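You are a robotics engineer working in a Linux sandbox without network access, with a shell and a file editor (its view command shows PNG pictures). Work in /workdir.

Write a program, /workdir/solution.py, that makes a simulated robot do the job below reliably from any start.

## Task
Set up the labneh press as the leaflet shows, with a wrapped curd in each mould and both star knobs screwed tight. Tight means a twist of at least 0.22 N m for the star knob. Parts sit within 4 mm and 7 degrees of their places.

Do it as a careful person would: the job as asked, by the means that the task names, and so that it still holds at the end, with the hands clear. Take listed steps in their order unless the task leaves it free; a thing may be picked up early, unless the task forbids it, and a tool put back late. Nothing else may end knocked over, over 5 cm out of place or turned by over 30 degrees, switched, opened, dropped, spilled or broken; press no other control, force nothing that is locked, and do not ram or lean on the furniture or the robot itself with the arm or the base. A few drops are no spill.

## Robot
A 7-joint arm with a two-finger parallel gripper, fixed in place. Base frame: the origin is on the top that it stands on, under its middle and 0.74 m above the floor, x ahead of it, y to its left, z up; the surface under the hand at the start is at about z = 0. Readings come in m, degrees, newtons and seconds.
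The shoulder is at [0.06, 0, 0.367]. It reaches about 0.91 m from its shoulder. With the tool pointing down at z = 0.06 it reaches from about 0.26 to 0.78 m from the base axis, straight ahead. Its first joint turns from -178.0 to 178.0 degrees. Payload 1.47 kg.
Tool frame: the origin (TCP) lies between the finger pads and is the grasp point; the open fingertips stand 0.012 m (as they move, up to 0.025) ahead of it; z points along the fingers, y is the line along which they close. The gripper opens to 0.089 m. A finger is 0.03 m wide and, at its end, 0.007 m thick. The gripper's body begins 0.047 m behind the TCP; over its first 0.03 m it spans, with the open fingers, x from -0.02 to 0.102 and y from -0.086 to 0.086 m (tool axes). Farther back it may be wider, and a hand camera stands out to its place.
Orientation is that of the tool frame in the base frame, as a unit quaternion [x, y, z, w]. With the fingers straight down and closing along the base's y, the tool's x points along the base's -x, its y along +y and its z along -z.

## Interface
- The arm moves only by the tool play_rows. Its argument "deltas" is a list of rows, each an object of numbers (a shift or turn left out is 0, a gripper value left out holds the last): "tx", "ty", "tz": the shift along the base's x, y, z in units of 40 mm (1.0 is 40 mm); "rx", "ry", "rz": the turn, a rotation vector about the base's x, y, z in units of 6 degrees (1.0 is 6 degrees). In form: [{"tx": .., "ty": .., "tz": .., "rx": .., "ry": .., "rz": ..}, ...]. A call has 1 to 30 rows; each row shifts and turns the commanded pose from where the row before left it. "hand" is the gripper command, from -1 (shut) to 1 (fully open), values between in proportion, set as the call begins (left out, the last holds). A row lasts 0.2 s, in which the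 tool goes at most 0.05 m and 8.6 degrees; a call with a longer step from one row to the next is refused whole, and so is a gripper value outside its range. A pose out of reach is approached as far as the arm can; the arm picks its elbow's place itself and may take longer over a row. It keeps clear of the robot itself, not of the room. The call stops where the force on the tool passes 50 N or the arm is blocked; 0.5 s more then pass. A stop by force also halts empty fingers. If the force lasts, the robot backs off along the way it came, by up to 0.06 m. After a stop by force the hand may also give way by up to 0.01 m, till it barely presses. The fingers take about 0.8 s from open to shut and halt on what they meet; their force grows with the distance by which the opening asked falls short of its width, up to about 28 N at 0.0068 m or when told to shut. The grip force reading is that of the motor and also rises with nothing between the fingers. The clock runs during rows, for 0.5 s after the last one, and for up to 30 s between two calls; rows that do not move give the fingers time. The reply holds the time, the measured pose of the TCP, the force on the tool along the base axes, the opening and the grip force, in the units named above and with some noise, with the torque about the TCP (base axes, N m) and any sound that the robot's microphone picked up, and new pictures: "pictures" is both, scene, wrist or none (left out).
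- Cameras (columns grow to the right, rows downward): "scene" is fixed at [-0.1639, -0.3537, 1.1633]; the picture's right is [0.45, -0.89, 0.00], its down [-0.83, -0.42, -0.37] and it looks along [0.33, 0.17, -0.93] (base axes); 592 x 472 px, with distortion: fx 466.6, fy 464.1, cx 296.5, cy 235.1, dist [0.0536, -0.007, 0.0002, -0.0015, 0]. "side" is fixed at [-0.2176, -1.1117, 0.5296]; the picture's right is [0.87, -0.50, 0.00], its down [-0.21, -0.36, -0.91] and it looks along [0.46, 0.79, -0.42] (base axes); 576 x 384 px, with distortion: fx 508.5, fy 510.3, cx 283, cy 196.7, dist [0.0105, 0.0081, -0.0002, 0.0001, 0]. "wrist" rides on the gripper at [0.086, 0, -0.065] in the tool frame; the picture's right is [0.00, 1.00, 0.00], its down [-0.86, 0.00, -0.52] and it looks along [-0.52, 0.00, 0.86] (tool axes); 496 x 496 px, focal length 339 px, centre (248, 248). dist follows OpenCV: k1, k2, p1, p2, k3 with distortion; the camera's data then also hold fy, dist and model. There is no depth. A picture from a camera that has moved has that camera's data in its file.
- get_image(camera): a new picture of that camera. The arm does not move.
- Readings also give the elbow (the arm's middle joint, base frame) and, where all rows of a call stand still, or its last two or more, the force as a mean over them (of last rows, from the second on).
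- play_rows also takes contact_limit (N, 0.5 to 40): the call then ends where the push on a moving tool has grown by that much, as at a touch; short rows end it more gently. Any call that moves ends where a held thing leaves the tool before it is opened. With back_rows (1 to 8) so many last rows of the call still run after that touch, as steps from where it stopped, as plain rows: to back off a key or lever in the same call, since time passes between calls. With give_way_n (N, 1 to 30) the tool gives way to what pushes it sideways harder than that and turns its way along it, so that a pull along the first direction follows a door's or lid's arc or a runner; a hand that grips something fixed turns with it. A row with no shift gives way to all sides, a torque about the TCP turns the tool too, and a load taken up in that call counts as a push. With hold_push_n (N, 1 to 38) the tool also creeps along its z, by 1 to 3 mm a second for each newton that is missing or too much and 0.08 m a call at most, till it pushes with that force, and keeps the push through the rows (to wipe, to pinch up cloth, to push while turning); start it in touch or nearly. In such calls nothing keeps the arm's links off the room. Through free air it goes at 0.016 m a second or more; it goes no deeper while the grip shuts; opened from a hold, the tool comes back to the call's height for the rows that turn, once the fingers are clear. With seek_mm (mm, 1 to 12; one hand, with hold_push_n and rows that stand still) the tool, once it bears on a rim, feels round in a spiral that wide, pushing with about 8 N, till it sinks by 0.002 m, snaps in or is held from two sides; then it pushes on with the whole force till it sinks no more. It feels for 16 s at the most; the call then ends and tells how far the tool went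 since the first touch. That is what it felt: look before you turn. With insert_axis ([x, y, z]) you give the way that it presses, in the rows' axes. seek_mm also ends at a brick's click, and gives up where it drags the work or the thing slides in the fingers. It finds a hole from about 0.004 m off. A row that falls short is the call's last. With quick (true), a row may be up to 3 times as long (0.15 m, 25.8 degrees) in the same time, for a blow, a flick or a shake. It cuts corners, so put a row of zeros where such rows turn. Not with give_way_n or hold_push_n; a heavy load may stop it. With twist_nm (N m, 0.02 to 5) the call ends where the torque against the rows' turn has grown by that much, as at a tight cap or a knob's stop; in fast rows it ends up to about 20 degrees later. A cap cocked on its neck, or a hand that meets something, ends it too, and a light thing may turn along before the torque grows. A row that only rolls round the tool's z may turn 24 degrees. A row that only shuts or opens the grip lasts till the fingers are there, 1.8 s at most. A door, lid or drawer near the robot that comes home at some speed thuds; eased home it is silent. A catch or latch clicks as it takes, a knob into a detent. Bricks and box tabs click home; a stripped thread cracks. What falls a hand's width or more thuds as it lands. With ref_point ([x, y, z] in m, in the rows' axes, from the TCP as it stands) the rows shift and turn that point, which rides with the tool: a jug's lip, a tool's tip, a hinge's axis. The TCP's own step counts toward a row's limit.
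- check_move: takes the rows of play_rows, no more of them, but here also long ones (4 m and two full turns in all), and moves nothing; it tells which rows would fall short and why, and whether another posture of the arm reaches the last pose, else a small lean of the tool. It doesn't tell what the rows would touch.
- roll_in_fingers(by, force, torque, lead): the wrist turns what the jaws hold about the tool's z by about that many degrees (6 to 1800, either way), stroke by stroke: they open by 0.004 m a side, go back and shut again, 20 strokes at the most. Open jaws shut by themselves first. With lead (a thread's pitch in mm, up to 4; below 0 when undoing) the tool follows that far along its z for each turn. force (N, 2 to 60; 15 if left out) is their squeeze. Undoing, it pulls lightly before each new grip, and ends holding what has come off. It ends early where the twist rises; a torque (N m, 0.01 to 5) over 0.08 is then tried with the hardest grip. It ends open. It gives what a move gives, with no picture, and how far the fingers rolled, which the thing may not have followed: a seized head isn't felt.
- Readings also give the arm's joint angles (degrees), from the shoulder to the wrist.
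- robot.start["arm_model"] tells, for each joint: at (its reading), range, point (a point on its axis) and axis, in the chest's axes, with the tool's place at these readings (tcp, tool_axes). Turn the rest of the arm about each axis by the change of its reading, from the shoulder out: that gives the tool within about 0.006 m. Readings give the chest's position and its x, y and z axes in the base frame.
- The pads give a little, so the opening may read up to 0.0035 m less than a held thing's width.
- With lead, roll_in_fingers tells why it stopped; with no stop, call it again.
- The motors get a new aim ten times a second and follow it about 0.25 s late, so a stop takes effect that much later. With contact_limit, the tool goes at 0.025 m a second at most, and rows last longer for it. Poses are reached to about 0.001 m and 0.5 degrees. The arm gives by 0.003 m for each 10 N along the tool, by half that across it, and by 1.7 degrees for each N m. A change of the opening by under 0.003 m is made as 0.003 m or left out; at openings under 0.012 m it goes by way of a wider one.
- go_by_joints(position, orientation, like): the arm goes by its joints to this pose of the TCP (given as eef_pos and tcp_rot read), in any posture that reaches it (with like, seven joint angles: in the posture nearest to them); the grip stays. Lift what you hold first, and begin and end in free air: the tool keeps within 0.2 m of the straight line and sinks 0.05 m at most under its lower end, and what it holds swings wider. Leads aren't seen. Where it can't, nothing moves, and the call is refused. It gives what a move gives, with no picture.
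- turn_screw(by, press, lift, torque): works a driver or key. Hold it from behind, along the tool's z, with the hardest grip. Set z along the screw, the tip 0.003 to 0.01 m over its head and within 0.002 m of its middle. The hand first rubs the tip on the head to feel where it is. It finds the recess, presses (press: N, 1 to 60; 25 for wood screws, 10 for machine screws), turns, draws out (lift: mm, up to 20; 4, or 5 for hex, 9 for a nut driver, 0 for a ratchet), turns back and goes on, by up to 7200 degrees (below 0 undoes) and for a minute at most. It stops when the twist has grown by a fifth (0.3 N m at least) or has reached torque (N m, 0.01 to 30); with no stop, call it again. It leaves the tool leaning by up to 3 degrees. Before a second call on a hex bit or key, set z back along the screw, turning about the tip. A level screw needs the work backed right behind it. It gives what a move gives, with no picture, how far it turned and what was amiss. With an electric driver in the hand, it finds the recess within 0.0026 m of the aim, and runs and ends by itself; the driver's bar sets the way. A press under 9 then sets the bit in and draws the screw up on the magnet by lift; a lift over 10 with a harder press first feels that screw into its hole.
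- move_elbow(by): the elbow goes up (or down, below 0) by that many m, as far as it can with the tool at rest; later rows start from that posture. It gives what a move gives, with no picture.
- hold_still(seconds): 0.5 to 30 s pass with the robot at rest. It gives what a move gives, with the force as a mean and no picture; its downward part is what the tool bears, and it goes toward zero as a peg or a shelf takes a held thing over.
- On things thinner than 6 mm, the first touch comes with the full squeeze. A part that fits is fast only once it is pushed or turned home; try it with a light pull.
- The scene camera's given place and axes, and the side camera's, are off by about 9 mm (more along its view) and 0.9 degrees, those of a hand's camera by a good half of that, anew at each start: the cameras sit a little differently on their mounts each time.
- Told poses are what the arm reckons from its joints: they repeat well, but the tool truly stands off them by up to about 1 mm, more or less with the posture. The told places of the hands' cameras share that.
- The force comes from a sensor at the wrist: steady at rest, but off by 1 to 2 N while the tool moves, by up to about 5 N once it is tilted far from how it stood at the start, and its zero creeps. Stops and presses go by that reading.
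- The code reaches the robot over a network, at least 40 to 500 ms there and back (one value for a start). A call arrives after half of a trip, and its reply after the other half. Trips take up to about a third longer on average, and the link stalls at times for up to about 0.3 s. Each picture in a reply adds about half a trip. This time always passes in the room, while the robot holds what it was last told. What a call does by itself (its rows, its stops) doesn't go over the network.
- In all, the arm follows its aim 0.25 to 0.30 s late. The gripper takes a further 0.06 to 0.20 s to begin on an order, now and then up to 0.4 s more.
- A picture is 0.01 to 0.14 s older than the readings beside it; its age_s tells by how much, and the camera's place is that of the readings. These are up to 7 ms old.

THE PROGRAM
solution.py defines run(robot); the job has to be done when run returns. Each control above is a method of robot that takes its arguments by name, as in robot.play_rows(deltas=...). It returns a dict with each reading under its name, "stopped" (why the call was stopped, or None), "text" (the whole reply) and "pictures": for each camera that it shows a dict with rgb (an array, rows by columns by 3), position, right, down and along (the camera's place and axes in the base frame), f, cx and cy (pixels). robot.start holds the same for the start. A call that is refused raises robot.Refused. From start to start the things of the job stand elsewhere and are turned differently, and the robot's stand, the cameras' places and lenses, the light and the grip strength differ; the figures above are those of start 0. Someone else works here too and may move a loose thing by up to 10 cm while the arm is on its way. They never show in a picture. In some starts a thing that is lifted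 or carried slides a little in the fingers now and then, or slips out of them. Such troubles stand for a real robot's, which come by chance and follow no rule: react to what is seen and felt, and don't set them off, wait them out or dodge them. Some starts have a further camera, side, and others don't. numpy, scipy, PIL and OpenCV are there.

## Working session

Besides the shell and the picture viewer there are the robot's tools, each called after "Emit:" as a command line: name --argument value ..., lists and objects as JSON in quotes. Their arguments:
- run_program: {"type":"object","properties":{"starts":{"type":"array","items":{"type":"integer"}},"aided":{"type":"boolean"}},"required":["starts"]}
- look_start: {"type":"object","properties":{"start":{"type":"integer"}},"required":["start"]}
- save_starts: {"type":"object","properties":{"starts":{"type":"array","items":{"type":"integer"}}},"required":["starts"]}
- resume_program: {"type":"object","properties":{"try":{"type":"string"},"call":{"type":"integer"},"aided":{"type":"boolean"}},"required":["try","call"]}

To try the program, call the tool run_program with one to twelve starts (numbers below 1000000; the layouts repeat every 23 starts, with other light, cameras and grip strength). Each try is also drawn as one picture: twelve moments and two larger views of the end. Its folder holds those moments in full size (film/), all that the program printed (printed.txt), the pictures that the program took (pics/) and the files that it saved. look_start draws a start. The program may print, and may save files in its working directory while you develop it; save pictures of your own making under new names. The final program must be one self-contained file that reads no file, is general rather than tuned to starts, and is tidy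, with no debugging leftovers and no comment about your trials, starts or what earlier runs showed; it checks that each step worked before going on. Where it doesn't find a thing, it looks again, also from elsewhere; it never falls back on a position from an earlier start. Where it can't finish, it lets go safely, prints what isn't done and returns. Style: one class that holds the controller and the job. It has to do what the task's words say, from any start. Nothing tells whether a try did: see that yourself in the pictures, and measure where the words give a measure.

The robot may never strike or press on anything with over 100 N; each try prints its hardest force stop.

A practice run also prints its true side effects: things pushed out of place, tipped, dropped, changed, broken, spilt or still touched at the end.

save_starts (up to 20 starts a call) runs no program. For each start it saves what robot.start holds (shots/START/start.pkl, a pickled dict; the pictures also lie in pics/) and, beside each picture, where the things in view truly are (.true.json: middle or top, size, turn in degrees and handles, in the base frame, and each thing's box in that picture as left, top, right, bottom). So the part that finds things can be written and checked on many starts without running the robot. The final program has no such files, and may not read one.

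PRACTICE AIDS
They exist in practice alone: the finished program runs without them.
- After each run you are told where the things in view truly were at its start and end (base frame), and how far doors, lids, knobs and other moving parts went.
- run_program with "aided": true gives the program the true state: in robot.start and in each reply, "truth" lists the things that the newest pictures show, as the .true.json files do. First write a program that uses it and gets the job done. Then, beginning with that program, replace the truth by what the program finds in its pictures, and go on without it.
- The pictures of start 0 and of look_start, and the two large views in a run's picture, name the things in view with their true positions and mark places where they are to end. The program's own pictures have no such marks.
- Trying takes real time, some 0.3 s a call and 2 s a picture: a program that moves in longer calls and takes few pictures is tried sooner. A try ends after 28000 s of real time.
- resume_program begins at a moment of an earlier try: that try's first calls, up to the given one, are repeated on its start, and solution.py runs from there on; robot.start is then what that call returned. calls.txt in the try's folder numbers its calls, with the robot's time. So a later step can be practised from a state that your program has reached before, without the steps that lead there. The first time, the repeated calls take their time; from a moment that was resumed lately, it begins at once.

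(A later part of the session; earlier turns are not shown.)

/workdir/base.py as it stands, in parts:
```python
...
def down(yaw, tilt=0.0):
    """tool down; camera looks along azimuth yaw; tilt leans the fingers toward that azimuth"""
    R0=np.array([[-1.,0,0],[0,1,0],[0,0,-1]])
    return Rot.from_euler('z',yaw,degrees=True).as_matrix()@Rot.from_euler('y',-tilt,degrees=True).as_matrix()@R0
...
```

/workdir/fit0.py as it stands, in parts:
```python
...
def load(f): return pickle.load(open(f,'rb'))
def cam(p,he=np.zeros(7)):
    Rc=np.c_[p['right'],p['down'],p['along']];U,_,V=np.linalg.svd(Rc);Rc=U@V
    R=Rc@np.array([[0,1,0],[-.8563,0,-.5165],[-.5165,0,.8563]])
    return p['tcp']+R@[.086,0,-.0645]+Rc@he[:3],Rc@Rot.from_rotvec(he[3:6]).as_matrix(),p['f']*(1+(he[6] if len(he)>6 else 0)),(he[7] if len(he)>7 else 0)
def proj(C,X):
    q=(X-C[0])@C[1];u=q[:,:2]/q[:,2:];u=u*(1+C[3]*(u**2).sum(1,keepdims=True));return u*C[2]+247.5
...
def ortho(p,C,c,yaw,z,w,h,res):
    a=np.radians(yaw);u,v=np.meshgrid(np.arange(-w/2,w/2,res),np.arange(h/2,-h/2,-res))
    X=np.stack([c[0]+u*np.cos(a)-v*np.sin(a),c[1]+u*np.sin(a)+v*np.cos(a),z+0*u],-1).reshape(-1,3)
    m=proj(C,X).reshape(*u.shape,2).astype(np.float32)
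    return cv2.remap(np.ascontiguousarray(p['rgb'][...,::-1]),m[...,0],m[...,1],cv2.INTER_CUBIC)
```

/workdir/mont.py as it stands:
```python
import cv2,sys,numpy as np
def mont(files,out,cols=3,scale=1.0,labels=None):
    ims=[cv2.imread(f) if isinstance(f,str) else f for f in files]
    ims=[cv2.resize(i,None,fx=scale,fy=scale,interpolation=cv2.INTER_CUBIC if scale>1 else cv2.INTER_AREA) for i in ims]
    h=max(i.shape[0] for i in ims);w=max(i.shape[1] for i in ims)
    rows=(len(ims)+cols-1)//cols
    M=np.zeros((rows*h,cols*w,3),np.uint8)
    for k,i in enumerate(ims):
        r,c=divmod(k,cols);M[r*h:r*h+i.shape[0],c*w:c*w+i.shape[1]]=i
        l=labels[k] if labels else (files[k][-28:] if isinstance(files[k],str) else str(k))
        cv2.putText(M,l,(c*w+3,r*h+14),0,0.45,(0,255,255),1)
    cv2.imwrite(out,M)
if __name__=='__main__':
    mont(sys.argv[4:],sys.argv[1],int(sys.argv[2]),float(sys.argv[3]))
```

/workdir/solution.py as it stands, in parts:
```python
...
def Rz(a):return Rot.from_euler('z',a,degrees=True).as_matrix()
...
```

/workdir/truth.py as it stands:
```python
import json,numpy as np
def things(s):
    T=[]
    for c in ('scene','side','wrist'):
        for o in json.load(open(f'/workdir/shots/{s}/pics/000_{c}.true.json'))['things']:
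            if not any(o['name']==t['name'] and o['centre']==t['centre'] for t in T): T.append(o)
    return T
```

View /tmp/m.png

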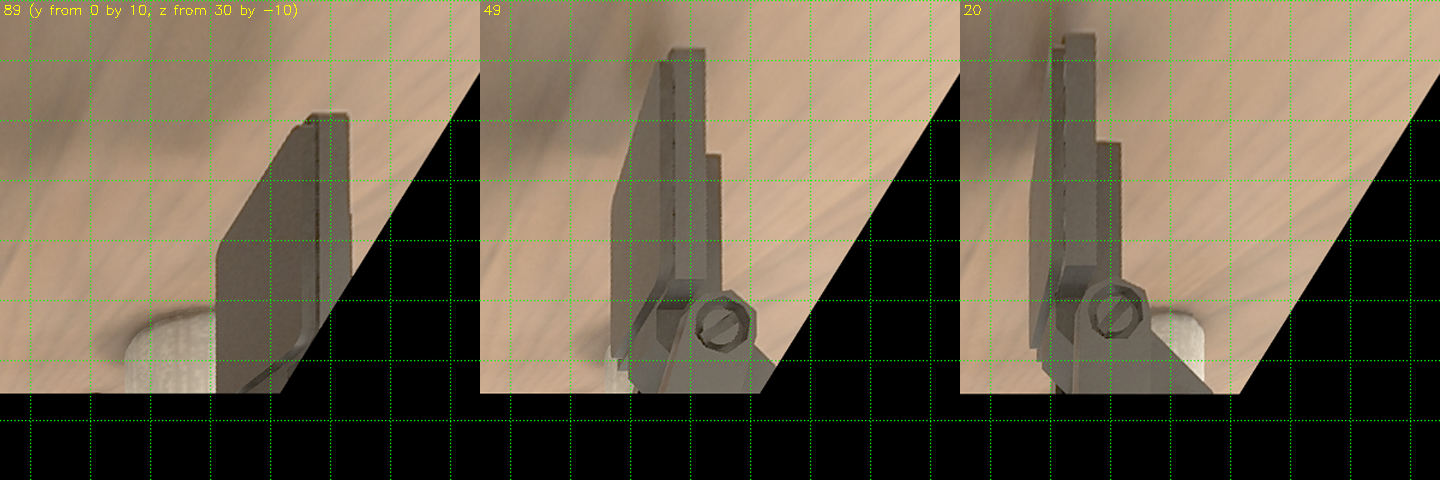

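Emit:
run_program --starts '[0,1,3,9,11,12,14,21]'

```text
start 0: the program ran to its end; ended at 42 s after 21 calls; force stops 0; side effects: none; picture: runs/008_start0/film.png
truly, at the start (base frame, m): press base middle [0.124, -0.417, 0.072], turned -26.0 degrees; whey tray middle [0.382, 0.026, 0.01], turned 95.0 degrees; press bar middle [0.3, 0.07, 0.009], turned -90.0 degrees; cheese mould middle [0.192, 0.231, 0.028], turned 39.0 degrees; wrapped curd middle [0.196, -0.626, 0.02], turned 66.0 degrees; wooden plunger middle [0.183, -0.192, 0.017], turned 58.0 degrees; thrust collar middle [0.416, -0.339, 0.005], turned 146.0 degrees; cheese mould middle [0.21, 0.003, 0.028], turned -119.0 degrees; wrapped curd middle [0.313, -0.303, 0.02], turned -175.0 degrees; wooden plunger middle [0.396, 0.181, 0.017], turned 67.0 degrees; thrust collar middle [0.415, -0.398, 0.005], turned -118.0 degrees; star knob middle [0.06, -0.574, 0.011], turned 77.0 degrees; star knob middle [0.437, -0.689, 0.011], turned -144.0 degrees; press leaflet middle [0.572, 0.153, 0.133], turned -92.0 degrees
truly, at the end (base frame, m): press base middle [0.124, -0.417, 0.072], turned -26.0 degrees; whey tray middle [0.382, 0.026, 0.01], turned 95.0 degrees; press bar middle [0.3, 0.07, 0.009], turned -90.0 degrees; cheese mould middle [0.192, 0.231, 0.028], turned 39.0 degrees; wrapped curd middle [0.196, -0.626, 0.02], turned 66.0 degrees; wooden plunger middle [0.183, -0.192, 0.017], turned 58.0 degrees; thrust collar middle [0.416, -0.339, 0.005], turned 146.0 degrees; cheese mould middle [0.21, 0.003, 0.028], turned -119.0 degrees; wrapped curd middle [0.313, -0.303, 0.02], turned -175.0 degrees; wooden plunger middle [0.396, 0.181, 0.017], turned 67.0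 degrees; thrust collar middle [0.415, -0.398, 0.005], turned -118.0 degrees; star knob middle [0.06, -0.574, 0.011], turned 77.0 degrees; star knob middle [0.437, -0.689, 0.011], turned -144.0 degrees; press leaflet middle [0.572, 0.153, 0.133], turned -92.0 degrees
[   0.38         -8.212346      0.36       -137.33844998    0.
    0.        ] [-86.0, -46.9, 59.0, 127.6, 39.3, 82.9, 102.6] None None
[ 0.38     -8.212346  0.36      0.        0.        0.      ] [-57.2, -26.0, 42.2, 129.5, 17.8, 71.1, -15.9] None None
[-51.9, -24.2, 38.0, 129.7, 15.2, 70.3, -13.6] [0.0349, 0.085, 0.6511]
[  0.485  80.      0.4     0.      0.    -36.   ] [23.7, -34.5, 51.3, 137.7, 50.2, 36.2, -35.8] None None
[  0.485  35.      0.4     0.      0.    -36.   ] [-9.4, -28.1, 42.0, 138.9, 38.1, 30.4, -27.3] None None
[  0.485 -10.      0.4     0.      0.    -36.   ] [-40.4, -24.1, 29.7, 139.9, 25.4, 27.0, -18.4] None None
[  0.485 -55.      0.4     0.      0.    -36.   ] [-69.7, -21.7, 14.4, 140.8, 12.5, 25.0, -9.5] None None
[   0.485 -100.       0.4      0.       0.     -36.   ] [-101.7, -21.4, 1.7, 141.3, 0.6, 24.1, -0.3] None None
[  0.33 -90.     0.33   0.     0.   -10.  ] [-94.5, -36.8, 3.9, 151.7, 3.2, 54.6, -2.7] None None
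[  0.33 -35.     0.33   0.     0.   -10.  ] [-59.7, -39.0, 22.1, 150.6, 17.4, 57.4, -14.3] None None
[  0.33  10.     0.33   0.     0.   -10.  ] [-17.2, -39.8, 24.1, 150.5, 19.1, 58.1, -16.1] None None
[  0.33  60.     0.33   0.     0.   -10.  ] [15.5, -46.8, 37.7, 149.7, 32.8, 63.2, -27.1] None None
done

start 1: the program ran to its end; ended at 47 s after 21 calls; force stops 0; side effects: none; picture: runs/008_start1/film.png
truly, at the start (base frame, m): press base middle [0.187, -0.199, 0.072], turned -96.0 degrees; whey tray middle [0.214, 0.09, 0.01], turned -93.0 degrees; press bar middle [0.302, 0.269, 0.009], turned -91.0 degrees; cheese mould middle [0.201, 0.423, 0.028], turned -165.0 degrees; wrapped curd middle [0.336, -0.022, 0.02], turned -67.0 degrees; wooden plunger middle [0.309, 0.079, 0.017], turned -163.0 degrees; thrust collar middle [0.3, -0.178, 0.005], turned 166.0 degrees; cheese mould middle [0.401, 0.145, 0.028], turned -26.0 degrees; wrapped curd middle [0.333, -0.44, 0.026], turned -129.0 degrees; wooden plunger middle [0.454, -0.004, 0.017], turned -169.0 degrees; thrust collar middle [0.389, -0.132, 0.005], turned -56.0 degrees; star knob middle [0.22, -0.552, 0.011], turned 32.0 degrees; star knob middle [0.091, -0.461, 0.011], turned -10.0 degrees; press leaflet middle [0.565, 0.362, 0.133], turned -92.0 degrees
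truly, at the end (base frame, m): press base middle [0.187, -0.199, 0.072], turned -96.0 degrees; whey tray middle [0.214, 0.09, 0.01], turned -93.0 degrees; press bar middle [0.302, 0.269, 0.009], turned -91.0 degrees; cheese mould middle [0.201, 0.423, 0.028], turned -165.0 degrees; wrapped curd middle [0.336, -0.022, 0.02], turned -67.0 degrees; wooden plunger middle [0.309, 0.079, 0.017], turned -163.0 degrees; thrust collar middle [0.3, -0.178, 0.005], turned 166.0 degrees; cheese mould middle [0.401, 0.145, 0.028], turned -26.0 degrees; wrapped curd middle [0.333, -0.44, 0.026], turned -129.0 degrees; wooden plunger middle [0.454, -0.004, 0.017], turned -169.0 degrees; thrust collar middle [0.389, -0.132, 0.005], turned -56.0 degrees; star knob middle [0.22, -0.552, 0.011], turned 32.0 degrees; star knob middle [0.091, -0.461, 0.011], turned -10.0 degrees; press leaflet middle [0.565, 0.362, 0.133], turned -92.0 degrees
[  0.38        21.54584196   0.36       126.76332643   0.
   0.        ] [68.4, -24.9, -40.4, 129.5, -16.9, 70.8, -111.8] None None
[ 0.38       21.54584196  0.36        0.          0.          0.        ] [46.5, -20.0, -22.2, 130.0, -7.9, 69.0, 6.8] None None
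[46.6, -20.0, -22.2, 129.9, -7.9, 69.0, 6.6] [0.0369, -0.053, 0.6589]
[  0.485  80.      0.4     0.      0.    -36.   ] [76.3, -21.2, 3.8, 141.2, 2.4, 23.9, -1.2] None None
[  0.485  35.      0.4     0.      0.    -36.   ] [46.4, -21.7, -11.4, 141.0, -9.5, 24.5, 6.7] None None
[  0.485 -10.      0.4     0.      0.    -36.   ] [18.3, -23.8, -27.6, 140.7, -23.3, 25.6, 16.8] None None
[  0.485 -55.      0.4     0.      0.    -36.   ] [-13.0, -27.2, -40.0, 138.9, -35.0, 30.1, 25.5] None None
[   0.485 -100.       0.4      0.       0.     -36.   ] [-44.7, -33.9, -50.8, 137.9, -49.0, 35.1, 35.1] None None
[  0.33 -90.     0.33   0.     0.   -10.  ] [-85.7, -36.7, -3.7, 151.6, -3.3, 54.9, 2.7] None None
[  0.33 -35.     0.33   0.     0.   -10.  ] [-52.8, -37.8, 16.3, 151.0, 12.1, 56.1, -9.8] None None
[  0.33  10.     0.33   0.     0.   -10.  ] [-14.9, -38.9, 22.1, 150.4, 17.5, 57.7, -14.5] None None
[  0.33  60.     0.33   0.     0.   -10.  ] [18.4, -45.7, 35.6, 149.9, 30.6, 62.3, -26.0] None None
done

start 3: the program ran to its end; ended at 38 s after 21 calls; force stops 0; side effects: none; picture: runs/008_start3/film.png
truly, at the start (base frame, m): press base middle [0.231, 0.098, 0.072], turned -68.0 degrees; whey tray middle [0.509, 0.025, 0.01], turned -56.0 degrees; press bar middle [0.618, 0.433, 0.009], turned 38.0 degrees; cheese mould middle [0.756, 0.311, 0.028], turned -26.0 degrees; wrapped curd middle [0.419, -0.282, 0.02], turned -102.0 degrees; wooden plunger middle [0.584, 0.216, 0.017], turned -45.0 degrees; thrust collar middle [0.412, -0.18, 0.005], turned -128.0 degrees; cheese mould middle [0.477, 0.23, 0.028], turned 115.0 degrees; wrapped curd middle [0.242, -0.236, 0.025], turned 47.0 degrees; wooden plunger middle [0.702, 0.179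, 0.017], turned -56.0 degrees; thrust collar middle [0.357, -0.249, 0.005], turned -72.0 degrees; star knob middle [0.45, -0.104, 0.011], turned 26.0 degrees; star knob middle [0.007, -0.194, 0.011], turned -91.0 degrees
truly, at the end (base frame, m): press base middle [0.231, 0.098, 0.072], turned -68.0 degrees; whey tray middle [0.509, 0.025, 0.01], turned -56.0 degrees; press bar middle [0.618, 0.433, 0.009], turned 38.0 degrees; cheese mould middle [0.756, 0.311, 0.028], turned -26.0 degrees; wrapped curd middle [0.419, -0.282, 0.02], turned -102.0 degrees; wooden plunger middle [0.584, 0.216, 0.017], turned -45.0 degrees; thrust collar middle [0.412, -0.18, 0.005], turned -128.0 degrees; cheese mould middle [0.477, 0.23, 0.028], turned 115.0 degrees; wrapped curd middle [0.242, -0.236, 0.025], turned 47.0 degrees; wooden plunger middle [0.702, 0.179, 0.017], turned -56.0 degrees; thrust collar middle [0.357, -0.249, 0.005], turned -72.0 degrees; star knob middle [0.45, -0.104, 0.011], turned 26.0 degrees; star knob middle [0.007, -0.194, 0.011], turned -91.0 degrees
[  0.38        39.90640939   0.36       112.07478081   0.
   0.        ] [31.4, -18.8, 7.6, 130.3, 2.6, 68.3, -114.2] None None
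[ 0.38       39.90640939  0.36        0.          0.          0.        ] [15.8, -19.9, 21.3, 130.1, 7.9, 68.7, -7.0] None None
[15.7, -19.8, 21.3, 130.0, 7.8, 68.7, -7.0] [0.0039, 0.0039, 0.6591]
[  0.485  80.      0.4     0.      0.    -36.   ] [44.6, -25.4, 34.2, 140.0, 30.1, 27.6, -22.0] None None
[  0.485  35.      0.4     0.      0.    -36.   ] [15.1, -22.3, 19.5, 140.7, 17.1, 25.1, -12.6] None None
[  0.485 -10.      0.4     0.      0.    -36.   ] [-16.5, -21.5, 6.4, 141.5, 5.3, 23.6, -3.7] None None
[  0.485 -55.      0.4     0.      0.    -36.   ] [-45.3, -21.4, -9.6, 140.9, -7.5, 24.4, 5.4] None None
[   0.485 -100.       0.4      0.       0.     -36.   ] [-76.9, -22.8, -22.6, 140.5, -19.0, 25.7, 14.1] None None
[  0.33 -90.     0.33   0.     0.   -10.  ] [-86.0, -36.7, -3.3, 151.6, -3.3, 54.7, 3.0] None None
[  0.33 -35.     0.33   0.     0.   -10.  ] [-52.6, -37.6, 15.9, 150.9, 12.3, 56.3, -10.3] None None
[  0.33  10.     0.33   0.     0.   -10.  ] [-14.9, -39.4, 22.3, 151.0, 17.6, 57.0, -14.4] None None
[  0.33  60.     0.33   0.     0.   -10.  ] [18.1, -45.2, 35.8, 149.7, 30.6, 62.6, -26.0] None None
done

start 9: the program ran to its end; ended at 43 s after 21 calls; force stops 0; side effects: none; picture: runs/008_start9/film.png
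truly, at the start (base frame, m): press base middle [0.244, 0.15, 0.072], turned -63.0 degrees; whey tray middle [0.483, 0.249, 0.01], turned -103.0 degrees; press bar middle [0.794, 0.345, 0.009], turned -127.0 degrees; cheese mould middle [0.642, 0.365, 0.028], turned -132.0 degrees; wrapped curd middle [0.393, -0.239, 0.02], turned 108.0 degrees; wooden plunger middle [0.831, 0.259, 0.017], turned 74.0 degrees; thrust collar middle [0.256, -0.206, 0.005], turned 63.0 degrees; cheese mould middle [0.612, 0.459, 0.028], turned -125.0 degrees; wrapped curd middle [0.636, -0.026, 0.02], turned 125.0 degrees; wooden plunger middle [0.697, 0.028, 0.017], turned -66.0 degrees; thrust collar middle [0.353, -0.021, 0.005], turned 107.0 degrees; star knob middle [0.517, -0.115, 0.011], turned -149.0 degrees; star knob middle [0.188, -0.079, 0.011], turned 152.0 degrees; slate board middle [0.378, -0.117, 0.004], turned -135.0 degrees
truly, at the end (base frame, m): press base middle [0.244, 0.15, 0.072], turned -63.0 degrees; whey tray middle [0.483, 0.249, 0.01], turned -103.0 degrees; press bar middle [0.794, 0.345, 0.009], turned -127.0 degrees; cheese mould middle [0.642, 0.365, 0.028], turned -132.0 degrees; wrapped curd middle [0.393, -0.239, 0.02], turned 108.0 degrees; wooden plunger middle [0.831, 0.259, 0.017], turned 74.0 degrees; thrust collar middle [0.256, -0.206, 0.005], turned 63.0 degrees; cheese mould middle [0.612, 0.459, 0.028], turned -125.0 degrees; wrapped curd middle [0.636, -0.026, 0.02], turned 125.0 degrees; wooden plunger middle [0.697, 0.028, 0.017], turned -66.0 degrees; thrust collar middle [0.353, -0.021, 0.005], turned 107.0 degrees; star knob middle [0.517, -0.115, 0.011], turned -149.0 degrees; star knob middle [0.188, -0.079, 0.011], turned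 152.0 degrees
[   0.38        -19.04630671    0.36       -128.57970006    0.
    0.        ] [-96.3, -45.8, 58.7, 127.5, 38.5, 82.7, 94.5] None None
[  0.38       -19.04630671   0.36         0.           0.
   0.        ] [-69.0, -26.2, 42.9, 129.6, 18.5, 71.1, -16.4] None None
[-24.0, -18.5, 4.4, 130.3, 1.5, 68.0, -1.3] [0.022, 0.0209, 0.6621]
[  0.485  80.      0.4     0.      0.    -36.   ] [39.9, -26.8, 38.5, 139.4, 34.2, 29.1, -24.6] None None
[  0.485  35.      0.4     0.      0.    -36.   ] [9.4, -23.0, 24.8, 140.3, 22.0, 26.0, -16.3] None None
[  0.485 -10.      0.4     0.      0.    -36.   ] [-21.0, -21.6, 10.7, 141.2, 9.7, 24.1, -7.6] None None
[  0.485 -55.      0.4     0.      0.    -36.   ] [-52.0, -21.1, -3.0, 140.9, -2.4, 24.4, 1.9] None None
[   0.485 -100.       0.4      0.       0.     -36.   ] [-82.5, -22.3, -17.3, 141.1, -14.3, 24.3, 10.3] None None
[  0.33 -90.     0.33   0.     0.   -10.  ] [-87.2, -36.8, -2.5, 151.8, -2.3, 54.4, 1.9] None None
[  0.33 -35.     0.33   0.     0.   -10.  ] [-52.9, -37.6, 15.9, 150.8, 12.6, 56.4, -10.8] None None
[  0.33  10.     0.33   0.     0.   -10.  ] [-14.5, -39.2, 21.9, 150.9, 17.3, 57.1, -14.3] None None
[  0.33  60.     0.33   0.     0.   -10.  ] [18.4, -45.1, 35.5, 149.8, 30.3, 62.0, -25.5] None None
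done

start 11: the program ran to its end; ended at 38 s after 21 calls; force stops 0; side effects: none; picture: runs/008_start11/film.png
truly, at the start (base frame, m): press base middle [0.365, 0.118, 0.072], turned 82.0 degrees; whey tray middle [0.159, 0.385, 0.01], turned -86.0 degrees; press bar middle [0.25, 0.463, 0.009], turned -87.0 degrees; cheese mould middle [0.189, 0.668, 0.028], turned 68.0 degrees; wrapped curd middle [0.169, 0.056, 0.02], turned 93.0 degrees; wooden plunger middle [0.387, 0.44, 0.017], turned 108.0 degrees; thrust collar middle [0.233, -0.27, 0.005], turned 171.0 degrees; cheese mould middle [0.355, 0.33, 0.028], turned -17.0 degrees; wrapped curd middle [0.162, -0.099, 0.02], turned -9.0 degrees; wooden plunger middle [0.372, 0.614, 0.017], turned 87.0 degrees; thrust collar middle [0.102, -0.158, 0.005], turned -163.0 degrees; star knob middle [0.565, -0.134, 0.011], turned 41.0 degrees; star knob middle [0.4, -0.263, 0.011], turned -41.0 degrees
truly, at the end (base frame, m): press base middle [0.365, 0.118, 0.072], turned 82.0 degrees; whey tray middle [0.159, 0.385, 0.01], turned -86.0 degrees; press bar middle [0.25, 0.463, 0.009], turned -87.0 degrees; cheese mould middle [0.189, 0.668, 0.028], turned 68.0 degrees; wrapped curd middle [0.169, 0.056, 0.02], turned 93.0 degrees; wooden plunger middle [0.387, 0.44, 0.017], turned 108.0 degrees; thrust collar middle [0.233, -0.27, 0.005], turned 171.0 degrees; cheese mould middle [0.355, 0.33, 0.028], turned -17.0 degrees; wrapped curd middle [0.162, -0.099, 0.02], turned -9.0 degrees; wooden plunger middle [0.372, 0.614, 0.017], turned 87.0 degrees; thrust collar middle [0.102, -0.158, 0.005], turned -163.0 degrees; star knob middle [0.565, -0.134, 0.011], turned 41.0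 degrees; star knob middle [0.4, -0.263, 0.011], turned -41.0 degrees
[ 0.38       60.65344933  0.36       95.47724054  0.          0.        ] [48.9, -18.9, 10.5, 130.2, 3.5, 68.3, -98.8] None None
[ 0.38       60.65344933  0.36        0.          0.          0.        ] [34.5, -20.5, 23.0, 130.4, 8.7, 68.6, -7.2] None None
[34.5, -20.5, 22.9, 130.4, 8.7, 68.5, -7.3] [0.0011, -0.016, 0.6579]
[  0.485  80.      0.4     0.      0.    -36.   ] [49.6, -23.7, 29.5, 139.7, 24.1, 27.1, -17.5] None None
[  0.485  35.      0.4     0.      0.    -36.   ] [20.6, -21.9, 14.3, 141.3, 12.8, 24.0, -9.8] None None
[  0.485 -10.      0.4     0.      0.    -36.   ] [-9.2, -21.0, -0.9, 140.9, 0.3, 24.5, -0.4] None None
[  0.485 -55.      0.4     0.      0.    -36.   ] [-39.4, -22.0, -15.6, 141.1, -12.6, 24.3, 8.9] None None
[   0.485 -100.       0.4      0.       0.     -36.   ] [-69.7, -24.1, -29.4, 140.0, -25.5, 27.0, 18.8] None None
[  0.33 -90.     0.33   0.     0.   -10.  ] [-86.7, -36.7, -3.0, 151.6, -2.4, 54.6, 2.3] None None
[  0.33 -35.     0.33   0.     0.   -10.  ] [-51.6, -37.2, 14.7, 150.8, 11.6, 56.2, -9.7] None None
[  0.33  10.     0.33   0.     0.   -10.  ] [-13.7, -39.4, 21.4, 151.2, 16.7, 56.7, -14.0] None None
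[  0.33  60.     0.33   0.     0.   -10.  ] [18.0, -44.9, 35.7, 149.4, 30.3, 62.6, -25.7] None None
done

start 12: the program ran to its end; ended at 44 s after 21 calls; force stops 0; side effects: none; picture: runs/008_start12/film.png
truly, at the start (base frame, m): press base middle [0.088, -0.424, 0.072], turned 114.0 degrees; whey tray middle [0.324, -0.296, 0.01], turned 160.0 degrees; press bar middle [0.203, -0.017, 0.009], turned -82.0 degrees; cheese mould middle [0.339, 0.346, 0.028], turned -126.0 degrees; wrapped curd middle [0.246, -0.436, 0.028], turned 16.0 degrees; wooden plunger middle [0.423, -0.065, 0.017], turned 94.0 degrees; thrust collar middle [0.308, -0.663, 0.005], turned -169.0 degrees; cheese mould middle [0.219, 0.166, 0.028], turned 85.0 degrees; wrapped curd middle [0.359, -0.547, 0.024], turned -85.0 degrees; wooden plunger middle [0.388, 0.127, 0.017], turned 153.0 degrees; thrust collar middle [0.508, -0.569, 0.005], turned 66.0 degrees; star knob middle [0.251, -0.682, 0.011], turned 180.0 degrees; star knob middle [0.415, -0.43, 0.011], turned -138.0 degrees; slate board middle [0.287, -0.501, 0.004], turned -79.0 degrees
truly, at the end (base frame, m): press base middle [0.088, -0.424, 0.072], turned 114.0 degrees; whey tray middle [0.324, -0.296, 0.01], turned 160.0 degrees; press bar middle [0.203, -0.017, 0.009], turned -82.0 degrees; cheese mould middle [0.339, 0.346, 0.028], turned -126.0 degrees; wrapped curd middle [0.246, -0.436, 0.028], turned 16.0 degrees; wooden plunger middle [0.423, -0.065, 0.017], turned 94.0 degrees; thrust collar middle [0.308, -0.663, 0.005], turned -169.0 degrees; cheese mould middle [0.219, 0.166, 0.028], turned 85.0 degrees; wrapped curd middle [0.359, -0.547, 0.024], turned -85.0 degrees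; wooden plunger middle [0.388, 0.127, 0.017], turned 153.0 degrees; thrust collar middle [0.508, -0.569, 0.005], turned 66.0 degrees; star knob middle [0.251, -0.682, 0.011], turned 180.0 degrees; star knob middle [0.415, -0.43, 0.011], turned -138.0 degrees; press leaflet middle [0.565, 0.198, 0.133], turned -89.0 degrees
[  0.38       -77.86107627   0.36       -81.71113898   0.
   0.        ] [-80.9, -18.4, 2.7, 130.1, 0.9, 68.3, 81.0] None None
[  0.38       -77.86107627   0.36         0.           0.
   0.        ] [-67.7, -18.7, -9.0, 130.2, -3.2, 68.4, 2.8] None None
[-67.8, -18.7, -9.0, 130.2, -3.3, 68.4, 2.7] [0.035, 0.0391, 0.661]
[  0.485  80.      0.4     0.      0.    -36.   ] [26.7, -32.4, 49.3, 138.1, 47.2, 34.1, -34.2] None None
[  0.485  35.      0.4     0.      0.    -36.   ] [-4.1, -26.3, 37.3, 139.4, 33.5, 28.9, -24.0] None None
[  0.485 -10.      0.4     0.      0.    -36.   ] [-36.1, -23.3, 25.5, 140.4, 21.7, 25.8, -15.9] None None
[  0.485 -55.      0.4     0.      0.    -36.   ] [-65.3, -21.4, 10.0, 140.9, 9.2, 24.5, -7.1] None None
[   0.485 -100.       0.4      0.       0.     -36.   ] [-95.2, -21.3, -4.8, 141.4, -3.7, 23.6, 2.7] None None
[  0.33 -90.     0.33   0.     0.   -10.  ] [-89.1, -36.4, -0.6, 151.2, -0.7, 55.3, 0.7] None None
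[  0.33 -35.     0.33   0.     0.   -10.  ] [-54.7, -38.3, 17.7, 151.1, 13.8, 56.2, -11.6] None None
[  0.33  10.     0.33   0.     0.   -10.  ] [-14.2, -38.9, 21.5, 150.6, 17.0, 57.3, -14.0] None None
[  0.33  60.     0.33   0.     0.   -10.  ] [18.7, -45.0, 35.4, 149.8, 30.1, 62.2, -25.5] None None
done

start 14: the program ran to its end; ended at 45 s after 21 calls; force stops 0; side effects: none; picture: runs/008_start14/film.png
truly, at the start (base frame, m): press base middle [0.51, -0.153, 0.072], turned 59.0 degrees; whey tray middle [0.413, 0.161, 0.01], turned -115.0 degrees; press bar middle [0.586, 0.13, 0.009], turned -141.0 degrees; cheese mould middle [0.572, 0.406, 0.028], turned -138.0 degrees; wrapped curd middle [0.214, 0.05, 0.02], turned 2.0 degrees; wooden plunger middle [0.7, 0.136, 0.017], turned -41.0 degrees; thrust collar middle [0.173, -0.106, 0.005], turned -1.0 degrees; cheese mould middle [0.55, 0.308, 0.028], turned 73.0 degrees; wrapped curd middle [0.329, -0.345, 0.02], turned -67.0 degrees; wooden plunger middle [0.75, 0.257, 0.017], turned -136.0 degrees; thrust collar middle [0.048, -0.351, 0.005], turned 92.0 degrees; star knob middle [0.122, -0.146, 0.011], turned -147.0 degrees; star knob middle [0.02, -0.224, 0.011], turned -2.0 degrees; slate board middle [0.237, -0.258, 0.004], turned -135.0 degrees; press leaflet middle [0.849, 0.062, 0.133], turned -138.0 degrees
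truly, at the end (base frame, m): press base middle [0.51, -0.153, 0.072], turned 59.0 degrees; whey tray middle [0.413, 0.161, 0.01], turned -115.0 degrees; press bar middle [0.586, 0.13, 0.009], turned -141.0 degrees; cheese mould middle [0.572, 0.406, 0.028], turned -138.0 degrees; wrapped curd middle [0.214, 0.05, 0.02], turned 2.0 degrees; wooden plunger middle [0.7, 0.136, 0.017], turned -41.0 degrees; thrust collar middle [0.173, -0.106, 0.005], turned -1.0 degrees; cheese mould middle [0.55, 0.308, 0.028], turned 73.0 degrees; wrapped curd middle [0.329, -0.345, 0.02], turned -67.0 degrees; wooden plunger middle [0.75, 0.257, 0.017], turned -136.0 degrees; thrust collar middle [0.048, -0.351, 0.005], turned 92.0 degrees; star knob middle [0.122, -0.146, 0.011], turned -147.0 degrees; star knob middle [0.02, -0.224, 0.011], turned -2.0 degrees
[  0.38        -1.1813356    0.36       145.03674161   0.
   0.        ] [67.4, -37.5, -55.2, 128.4, -30.9, 77.0, -117.8] None None
[ 0.38      -1.1813356  0.36       0.         0.         0.       ] [37.6, -23.0, -33.9, 130.1, -13.2, 69.7, 11.8] None None
[23.9, -20.3, -22.2, 130.3, -7.9, 68.7, 7.1] [0.0171, -0.041, 0.6589]
[  0.485  80.      0.4     0.      0.    -36.   ] [67.5, -21.7, 12.4, 141.1, 9.6, 24.4, -6.7] None None
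[  0.485  35.      0.4     0.      0.    -36.   ] [38.6, -21.3, -3.7, 141.1, -2.1, 24.3, 1.1] None None
[  0.485 -10.      0.4     0.      0.    -36.   ] [8.1, -22.3, -17.8, 141.2, -16.1, 24.4, 12.2] None None
[  0.485 -55.      0.4     0.      0.    -36.   ] [-22.8, -24.4, -31.2, 139.8, -26.0, 27.3, 18.9] None None
[   0.485 -100.       0.4      0.       0.     -36.   ] [-53.4, -29.2, -43.9, 138.9, -41.0, 31.0, 30.1] None None
[  0.33 -90.     0.33   0.     0.   -10.  ] [-86.8, -36.4, -2.9, 151.2, -2.2, 55.2, 2.0] None None
[  0.33 -35.     0.33   0.     0.   -10.  ] [-52.5, -37.5, 15.7, 150.8, 12.0, 56.4, -10.2] None None
[  0.33  10.     0.33   0.     0.   -10.  ] [-14.3, -39.0, 21.4, 150.8, 17.2, 57.0, -14.4] None None
[  0.33  60.     0.33   0.     0.   -10.  ] [18.1, -45.4, 35.9, 149.7, 30.7, 62.3, -25.8] None None
done

start 21: the program ran to its end; ended at 47 s after 21 calls; force stops 0; side effects: none; picture: runs/008_start21/film.png
truly, at the start (base frame, m): press base middle [0.075, -0.336, 0.072], turned -3.0 degrees; whey tray middle [0.381, -0.329, 0.01], turned 0.0 degrees; press bar middle [0.305, 0.076, 0.009], turned -86.0 degrees; cheese mould middle [0.305, 0.278, 0.028], turned -53.0 degrees; wrapped curd middle [0.229, -0.166, 0.02], turned -170.0 degrees; wooden plunger middle [0.335, -0.098, 0.017], turned -25.0 degrees; thrust collar middle [0.457, -0.601, 0.005], turned 132.0 degrees; cheese mould middle [0.167, 0.009, 0.028], turned -81.0 degrees; wrapped curd middle [0.335, -0.733, 0.02], turned 13.0 degrees; wooden plunger middle [0.406, 0.164, 0.017], turned 93.0 degrees; thrust collar middle [0.247, -0.455, 0.005], turned 95.0 degrees; star knob middle [0.411, -0.737, 0.011], turned 97.0 degrees; star knob middle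 [0.091, -0.532, 0.011], turned 122.0 degrees; slate board middle [0.35, -0.515, 0.004], turned -90.0 degrees
truly, at the end (base frame, m): press base middle [0.075, -0.336, 0.072], turned -3.0 degrees; whey tray middle [0.381, -0.329, 0.01], turned 0.0 degrees; press bar middle [0.305, 0.076, 0.009], turned -86.0 degrees; cheese mould middle [0.305, 0.278, 0.028], turned -53.0 degrees; wrapped curd middle [0.229, -0.166, 0.02], turned -170.0 degrees; wooden plunger middle [0.335, -0.098, 0.017], turned -25.0 degrees; thrust collar middle [0.457, -0.601, 0.005], turned 132.0 degrees; cheese mould middle [0.167, 0.009, 0.028], turned -81.0 degrees; wrapped curd middle [0.335, -0.733, 0.02], turned 13.0 degrees; wooden plunger middle [0.406, 0.164, 0.017], turned 93.0 degrees; thrust collar middle [0.247, -0.455, 0.005], turned 95.0 degrees; star knob middle [0.411, -0.737, 0.011], turned 97.0 degrees; star knob middle [0.091, -0.532, 0.011], turned 122.0 degrees; press leaflet middle [0.565, 0.137, 0.133], turned -93.0 degrees
[   0.38        -49.09806852    0.36       -104.72154519    0.
    0.        ] [-49.2, -18.4, 0.2, 130.1, -0.2, 68.3, 105.0] None None
[  0.38       -49.09806852   0.36         0.           0.
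   0.        ] [-33.9, -18.8, -13.4, 129.9, -4.8, 68.7, 4.1] None None
[-34.0, -18.8, -13.4, 129.9, -4.8, 68.7, 4.2] [0.0149, 0.0159, 0.6611]
[  0.485  80.      0.4     0.      0.    -36.   ] [42.7, -25.7, 35.8, 139.6, 31.7, 28.2, -22.8] None None
[  0.485  35.      0.4     0.      0.    -36.   ] [11.8, -22.8, 22.7, 140.5, 19.7, 25.9, -14.7] None None
[  0.485 -10.      0.4     0.      0.    -36.   ] [-19.1, -21.5, 9.0, 141.2, 8.5, 24.0, -6.6] None None
[  0.485 -55.      0.4     0.      0.    -36.   ] [-48.3, -21.5, -6.6, 141.3, -5.0, 24.0, 3.4] None None
[   0.485 -100.       0.4      0.       0.     -36.   ] [-79.9, -22.1, -19.7, 140.5, -17.2, 25.4, 12.9] None None
[  0.33 -90.     0.33   0.     0.   -10.  ] [-86.7, -36.6, -2.8, 151.5, -2.4, 54.9, 2.4] None None
[  0.33 -35.     0.33   0.     0.   -10.  ] [-51.6, -37.6, 14.9, 151.0, 11.7, 55.9, -10.0] None None
[  0.33  10.     0.33   0.     0.   -10.  ] [-14.1, -38.8, 21.7, 150.8, 16.9, 57.0, -14.0] None None
[  0.33  60.     0.33   0.     0.   -10.  ] [18.8, -44.9, 35.4, 149.7, 29.9, 62.1, -25.1] None None
done
```

```bash
cd /workdir
cd runs; python3 ../mont.py /tmp/m.png 5 0.75 008_start0/s[0-8].png 008_start9/s[1-3].png 008_start21/s[36].png 008_start12/s3.png 008_start11/s[016].png 008_start3/s[15].png
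```

```text
(no output)
```

View /tmp/m.png

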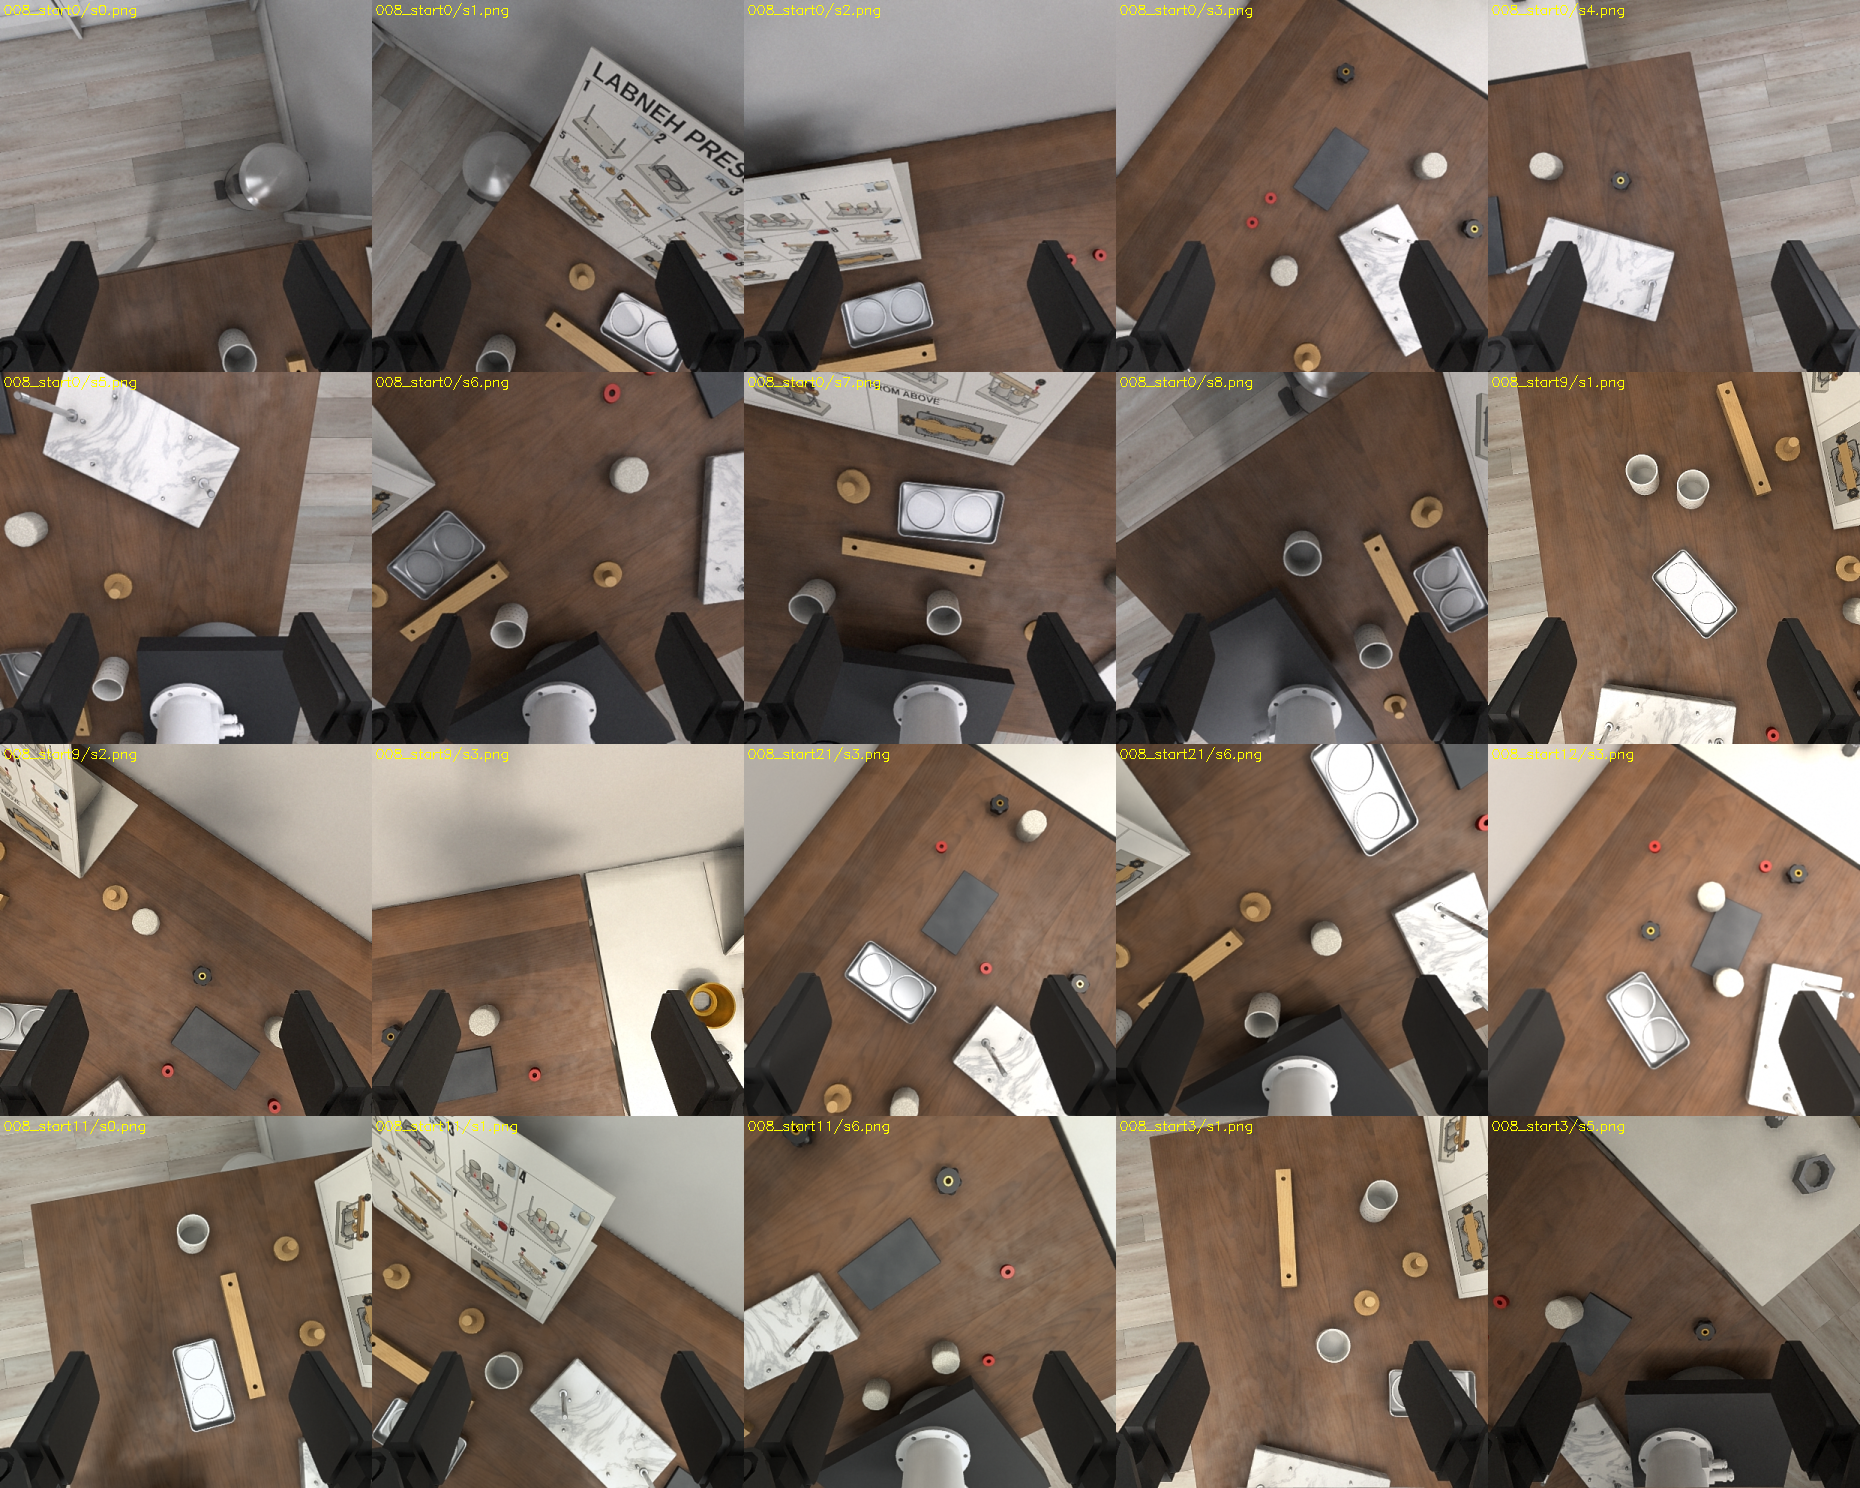

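```bash
cd /workdir; python3 - <<'E'
from fit0 import *
from truth import things
import glob
from collections import defaultdict
S=defaultdict(list);W=[]
cols={'wood':(40,70,120),'bar':(0,200,255),'plunger':(0,140,255),'collar':(0,0,255),'curd':(0,200,0),'mould':(255,0,255),'knob':(0,0,0),'base':(255,200,0),'tray':(255,0,0),'board':(120,120,120)}
for s in (0,1,3,9,11,12,14,21):
    T=things(s)
    for k in range(9):
        p=load(f'runs/008_start{s}/s{k}.pkl');C=cam(p);im=np.log(cv2.GaussianBlur(p['rgb'].astype(np.float32),(0,0),.8)+4)
        F=np.dstack([im[...,0]-im[...,1],im[...,1]-im[...,2],im.mean(2)])
        m=(F[...,0]>.15)&(F[...,0]<.6)&(F[...,1]>.05)&(F[...,1]<.5)
        ref=np.median(F[m],0);W.append([*ref,m.mean()]);G=F-ref
        def add(n,X):
            uv=proj(C,X);ok=(uv>0).all(1)&(uv<495).all(1)&~((uv[:,1]>310)&(abs(uv[:,0]-248)>105))&((X-C[0])@C[1][:,2]>0)
            if ok.all():S[n].append(np.c_[G[uv[:,1].round().astype(int),uv[:,0].round().astype(int)]])
        rng=np.random.default_rng(0)
        for o in T:
            n=o['name'].split()[-1]
            if n=='leaflet':continue
            c=np.array(o['centre']);R=Rot.from_euler('z',o['yaw'],degrees=True).as_matrix();u=rng.uniform(-.5,.5,(60,3))*o['size']*[.45,.45,0]
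            if n in('collar','knob'):
                a=rng.uniform(0,7,60);u=np.c_[np.cos(a),np.sin(a),0*a]*(.007 if n=='collar' else .011)
            c[2]={'base':.024,'tray':.003,'plunger':.02}.get(n,o['foot_top_z'][1])
            add(n,u@R.T+c)
            if n in('collar','knob'):
                add('wood',u/np.linalg.norm(u,axis=1)[:,None]*.035+c*[1,1,0])
print('wood ref',np.percentile(W,[0,5,50,95,100],axis=0).T)
im=np.full((600,1200,3),255,np.uint8)
for n,v in S.items():
    v=np.concatenate(v);print('%-8s'%n,*[np.percentile(v[:,i],[2,15,50,85,98]).round(2) for i in range(3)])
    for x in v[::6]:
        cv2.circle(im,(int(300+x[0]*300),int(350-x[1]*400)),1,cols[n]);cv2.circle(im,(int(850+(x[0]+x[1])*250),int(380-x[2]*220)),1,cols[n])
cv2.imwrite('/tmp/m.png',im)
E
```

```text
wood ref [[0.2102 0.2145 0.2574 0.3139 0.3194]
 [0.1598 0.1678 0.2323 0.2634 0.2822]
 [4.1712 4.2245 4.5173 4.7667 4.8574]
 [0.1281 0.1846 0.4575 0.6376 0.6635]]
plunger  [-0.19 -0.07 -0.02  0.02  0.07] [0.06 0.13 0.18 0.23 0.3 ] [-0.18  0.11  0.48  0.65  0.83]
tray     [-0.3  -0.28 -0.26 -0.24 -0.24] [-0.26 -0.24 -0.22 -0.2  -0.19] [0.34 0.56 0.9  1.09 1.2 ]
curd     [-0.29 -0.24 -0.23 -0.22 -0.21] [-0.24 -0.18 -0.14 -0.13 -0.12] [0.44 0.67 0.79 0.91 0.96]
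collar   [-0.23  0.2   0.48  0.72  1.2 ] [-0.22 -0.17 -0.13 -0.04  0.04] [-1.24 -0.27  0.08  0.29  0.49]
wood     [-0.23 -0.04 -0.01  0.02  0.04] [-0.19 -0.05 -0.01  0.02  0.05] [-0.41 -0.12  0.03  0.15  0.46]
knob     [-0.26 -0.25 -0.22 -0.13 -0.05] [-0.23 -0.22 -0.19  0.01  0.38] [-0.64 -0.46 -0.21  0.03  0.49]
base     [-0.27 -0.26 -0.25 -0.24 -0.23] [-0.24 -0.22 -0.21 -0.19 -0.18] [0.61 0.74 0.91 1.04 1.12]
mould    [-0.26 -0.24 -0.23 -0.21 -0.2 ] [-0.21 -0.18 -0.16 -0.13 -0.12] [-0.46 -0.13  0.15  0.38  0.54]
bar      [-0.17 -0.09 -0.05 -0.02 -0.02] [0.08 0.12 0.15 0.18 0.19] [0.32 0.47 0.61 0.73 0.81]
board    [-0.29 -0.28 -0.27 -0.25 -0.24] [-0.25 -0.24 -0.24 -0.22 -0.2 ] [-0.15 -0.1   0.06  0.15  0.2 ]
```

View /tmp/m.png

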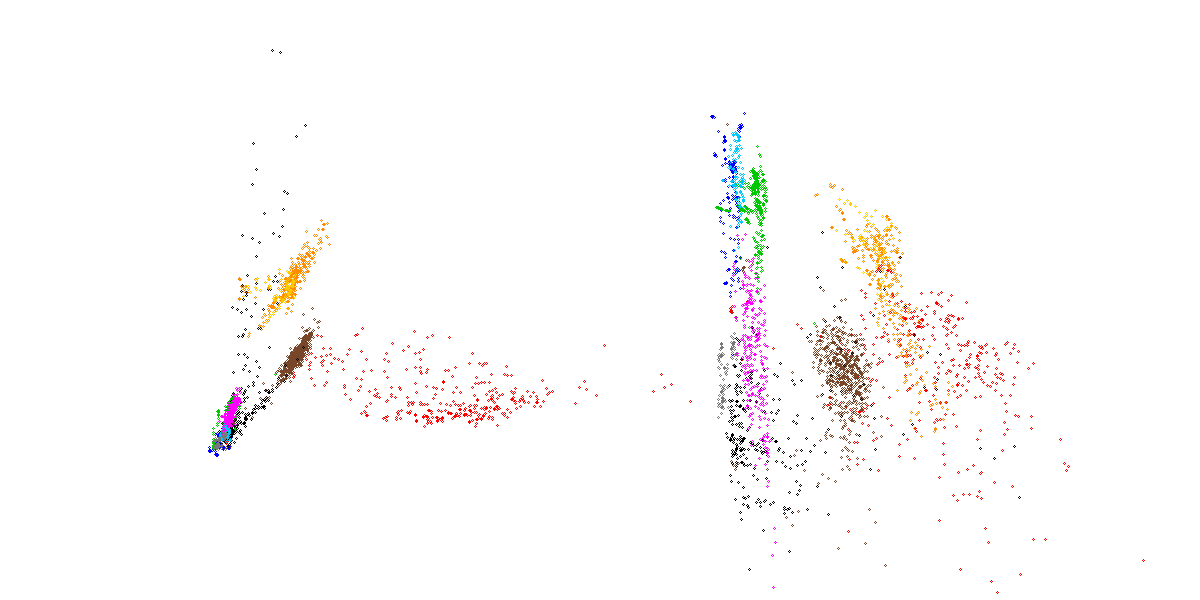

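```bash
cd /workdir
python3 - <<'E'
from fit0 import *
from mont import mont
ims=[]
for k in (5,7,8):
    p=load(f'runs/008_start0/s{k}.pkl');o=ortho(p,cam(p),[0,0],0,.1,.5,.5,.001);o=(255*(o/255.)**.55).astype(np.uint8)
    o[::50,::3]=(0,255,0);o[::3,::50]=(0,255,0);ims.append(o)
p=load('runs/008_start0/s1.pkl');C=cam(p);o=p['rgb'][...,::-1].copy()
R=Rot.from_euler('z',-92,degrees=True).as_matrix()
for y,c in((.0385,(0,0,255)),(.0965,(255,0,0))):
    X=np.array([[-.21,-.0965,0],[.21,-.0965,0],[.21,y,.265],[-.21,y,.265]])@R.T+[.572,.153,0]
    cv2.polylines(o,[proj(C,X).astype(np.int32)],True,c)
ims.append(o);mont(ims,'/tmp/m.png',4,1)
E
```

```text
(no output)
```

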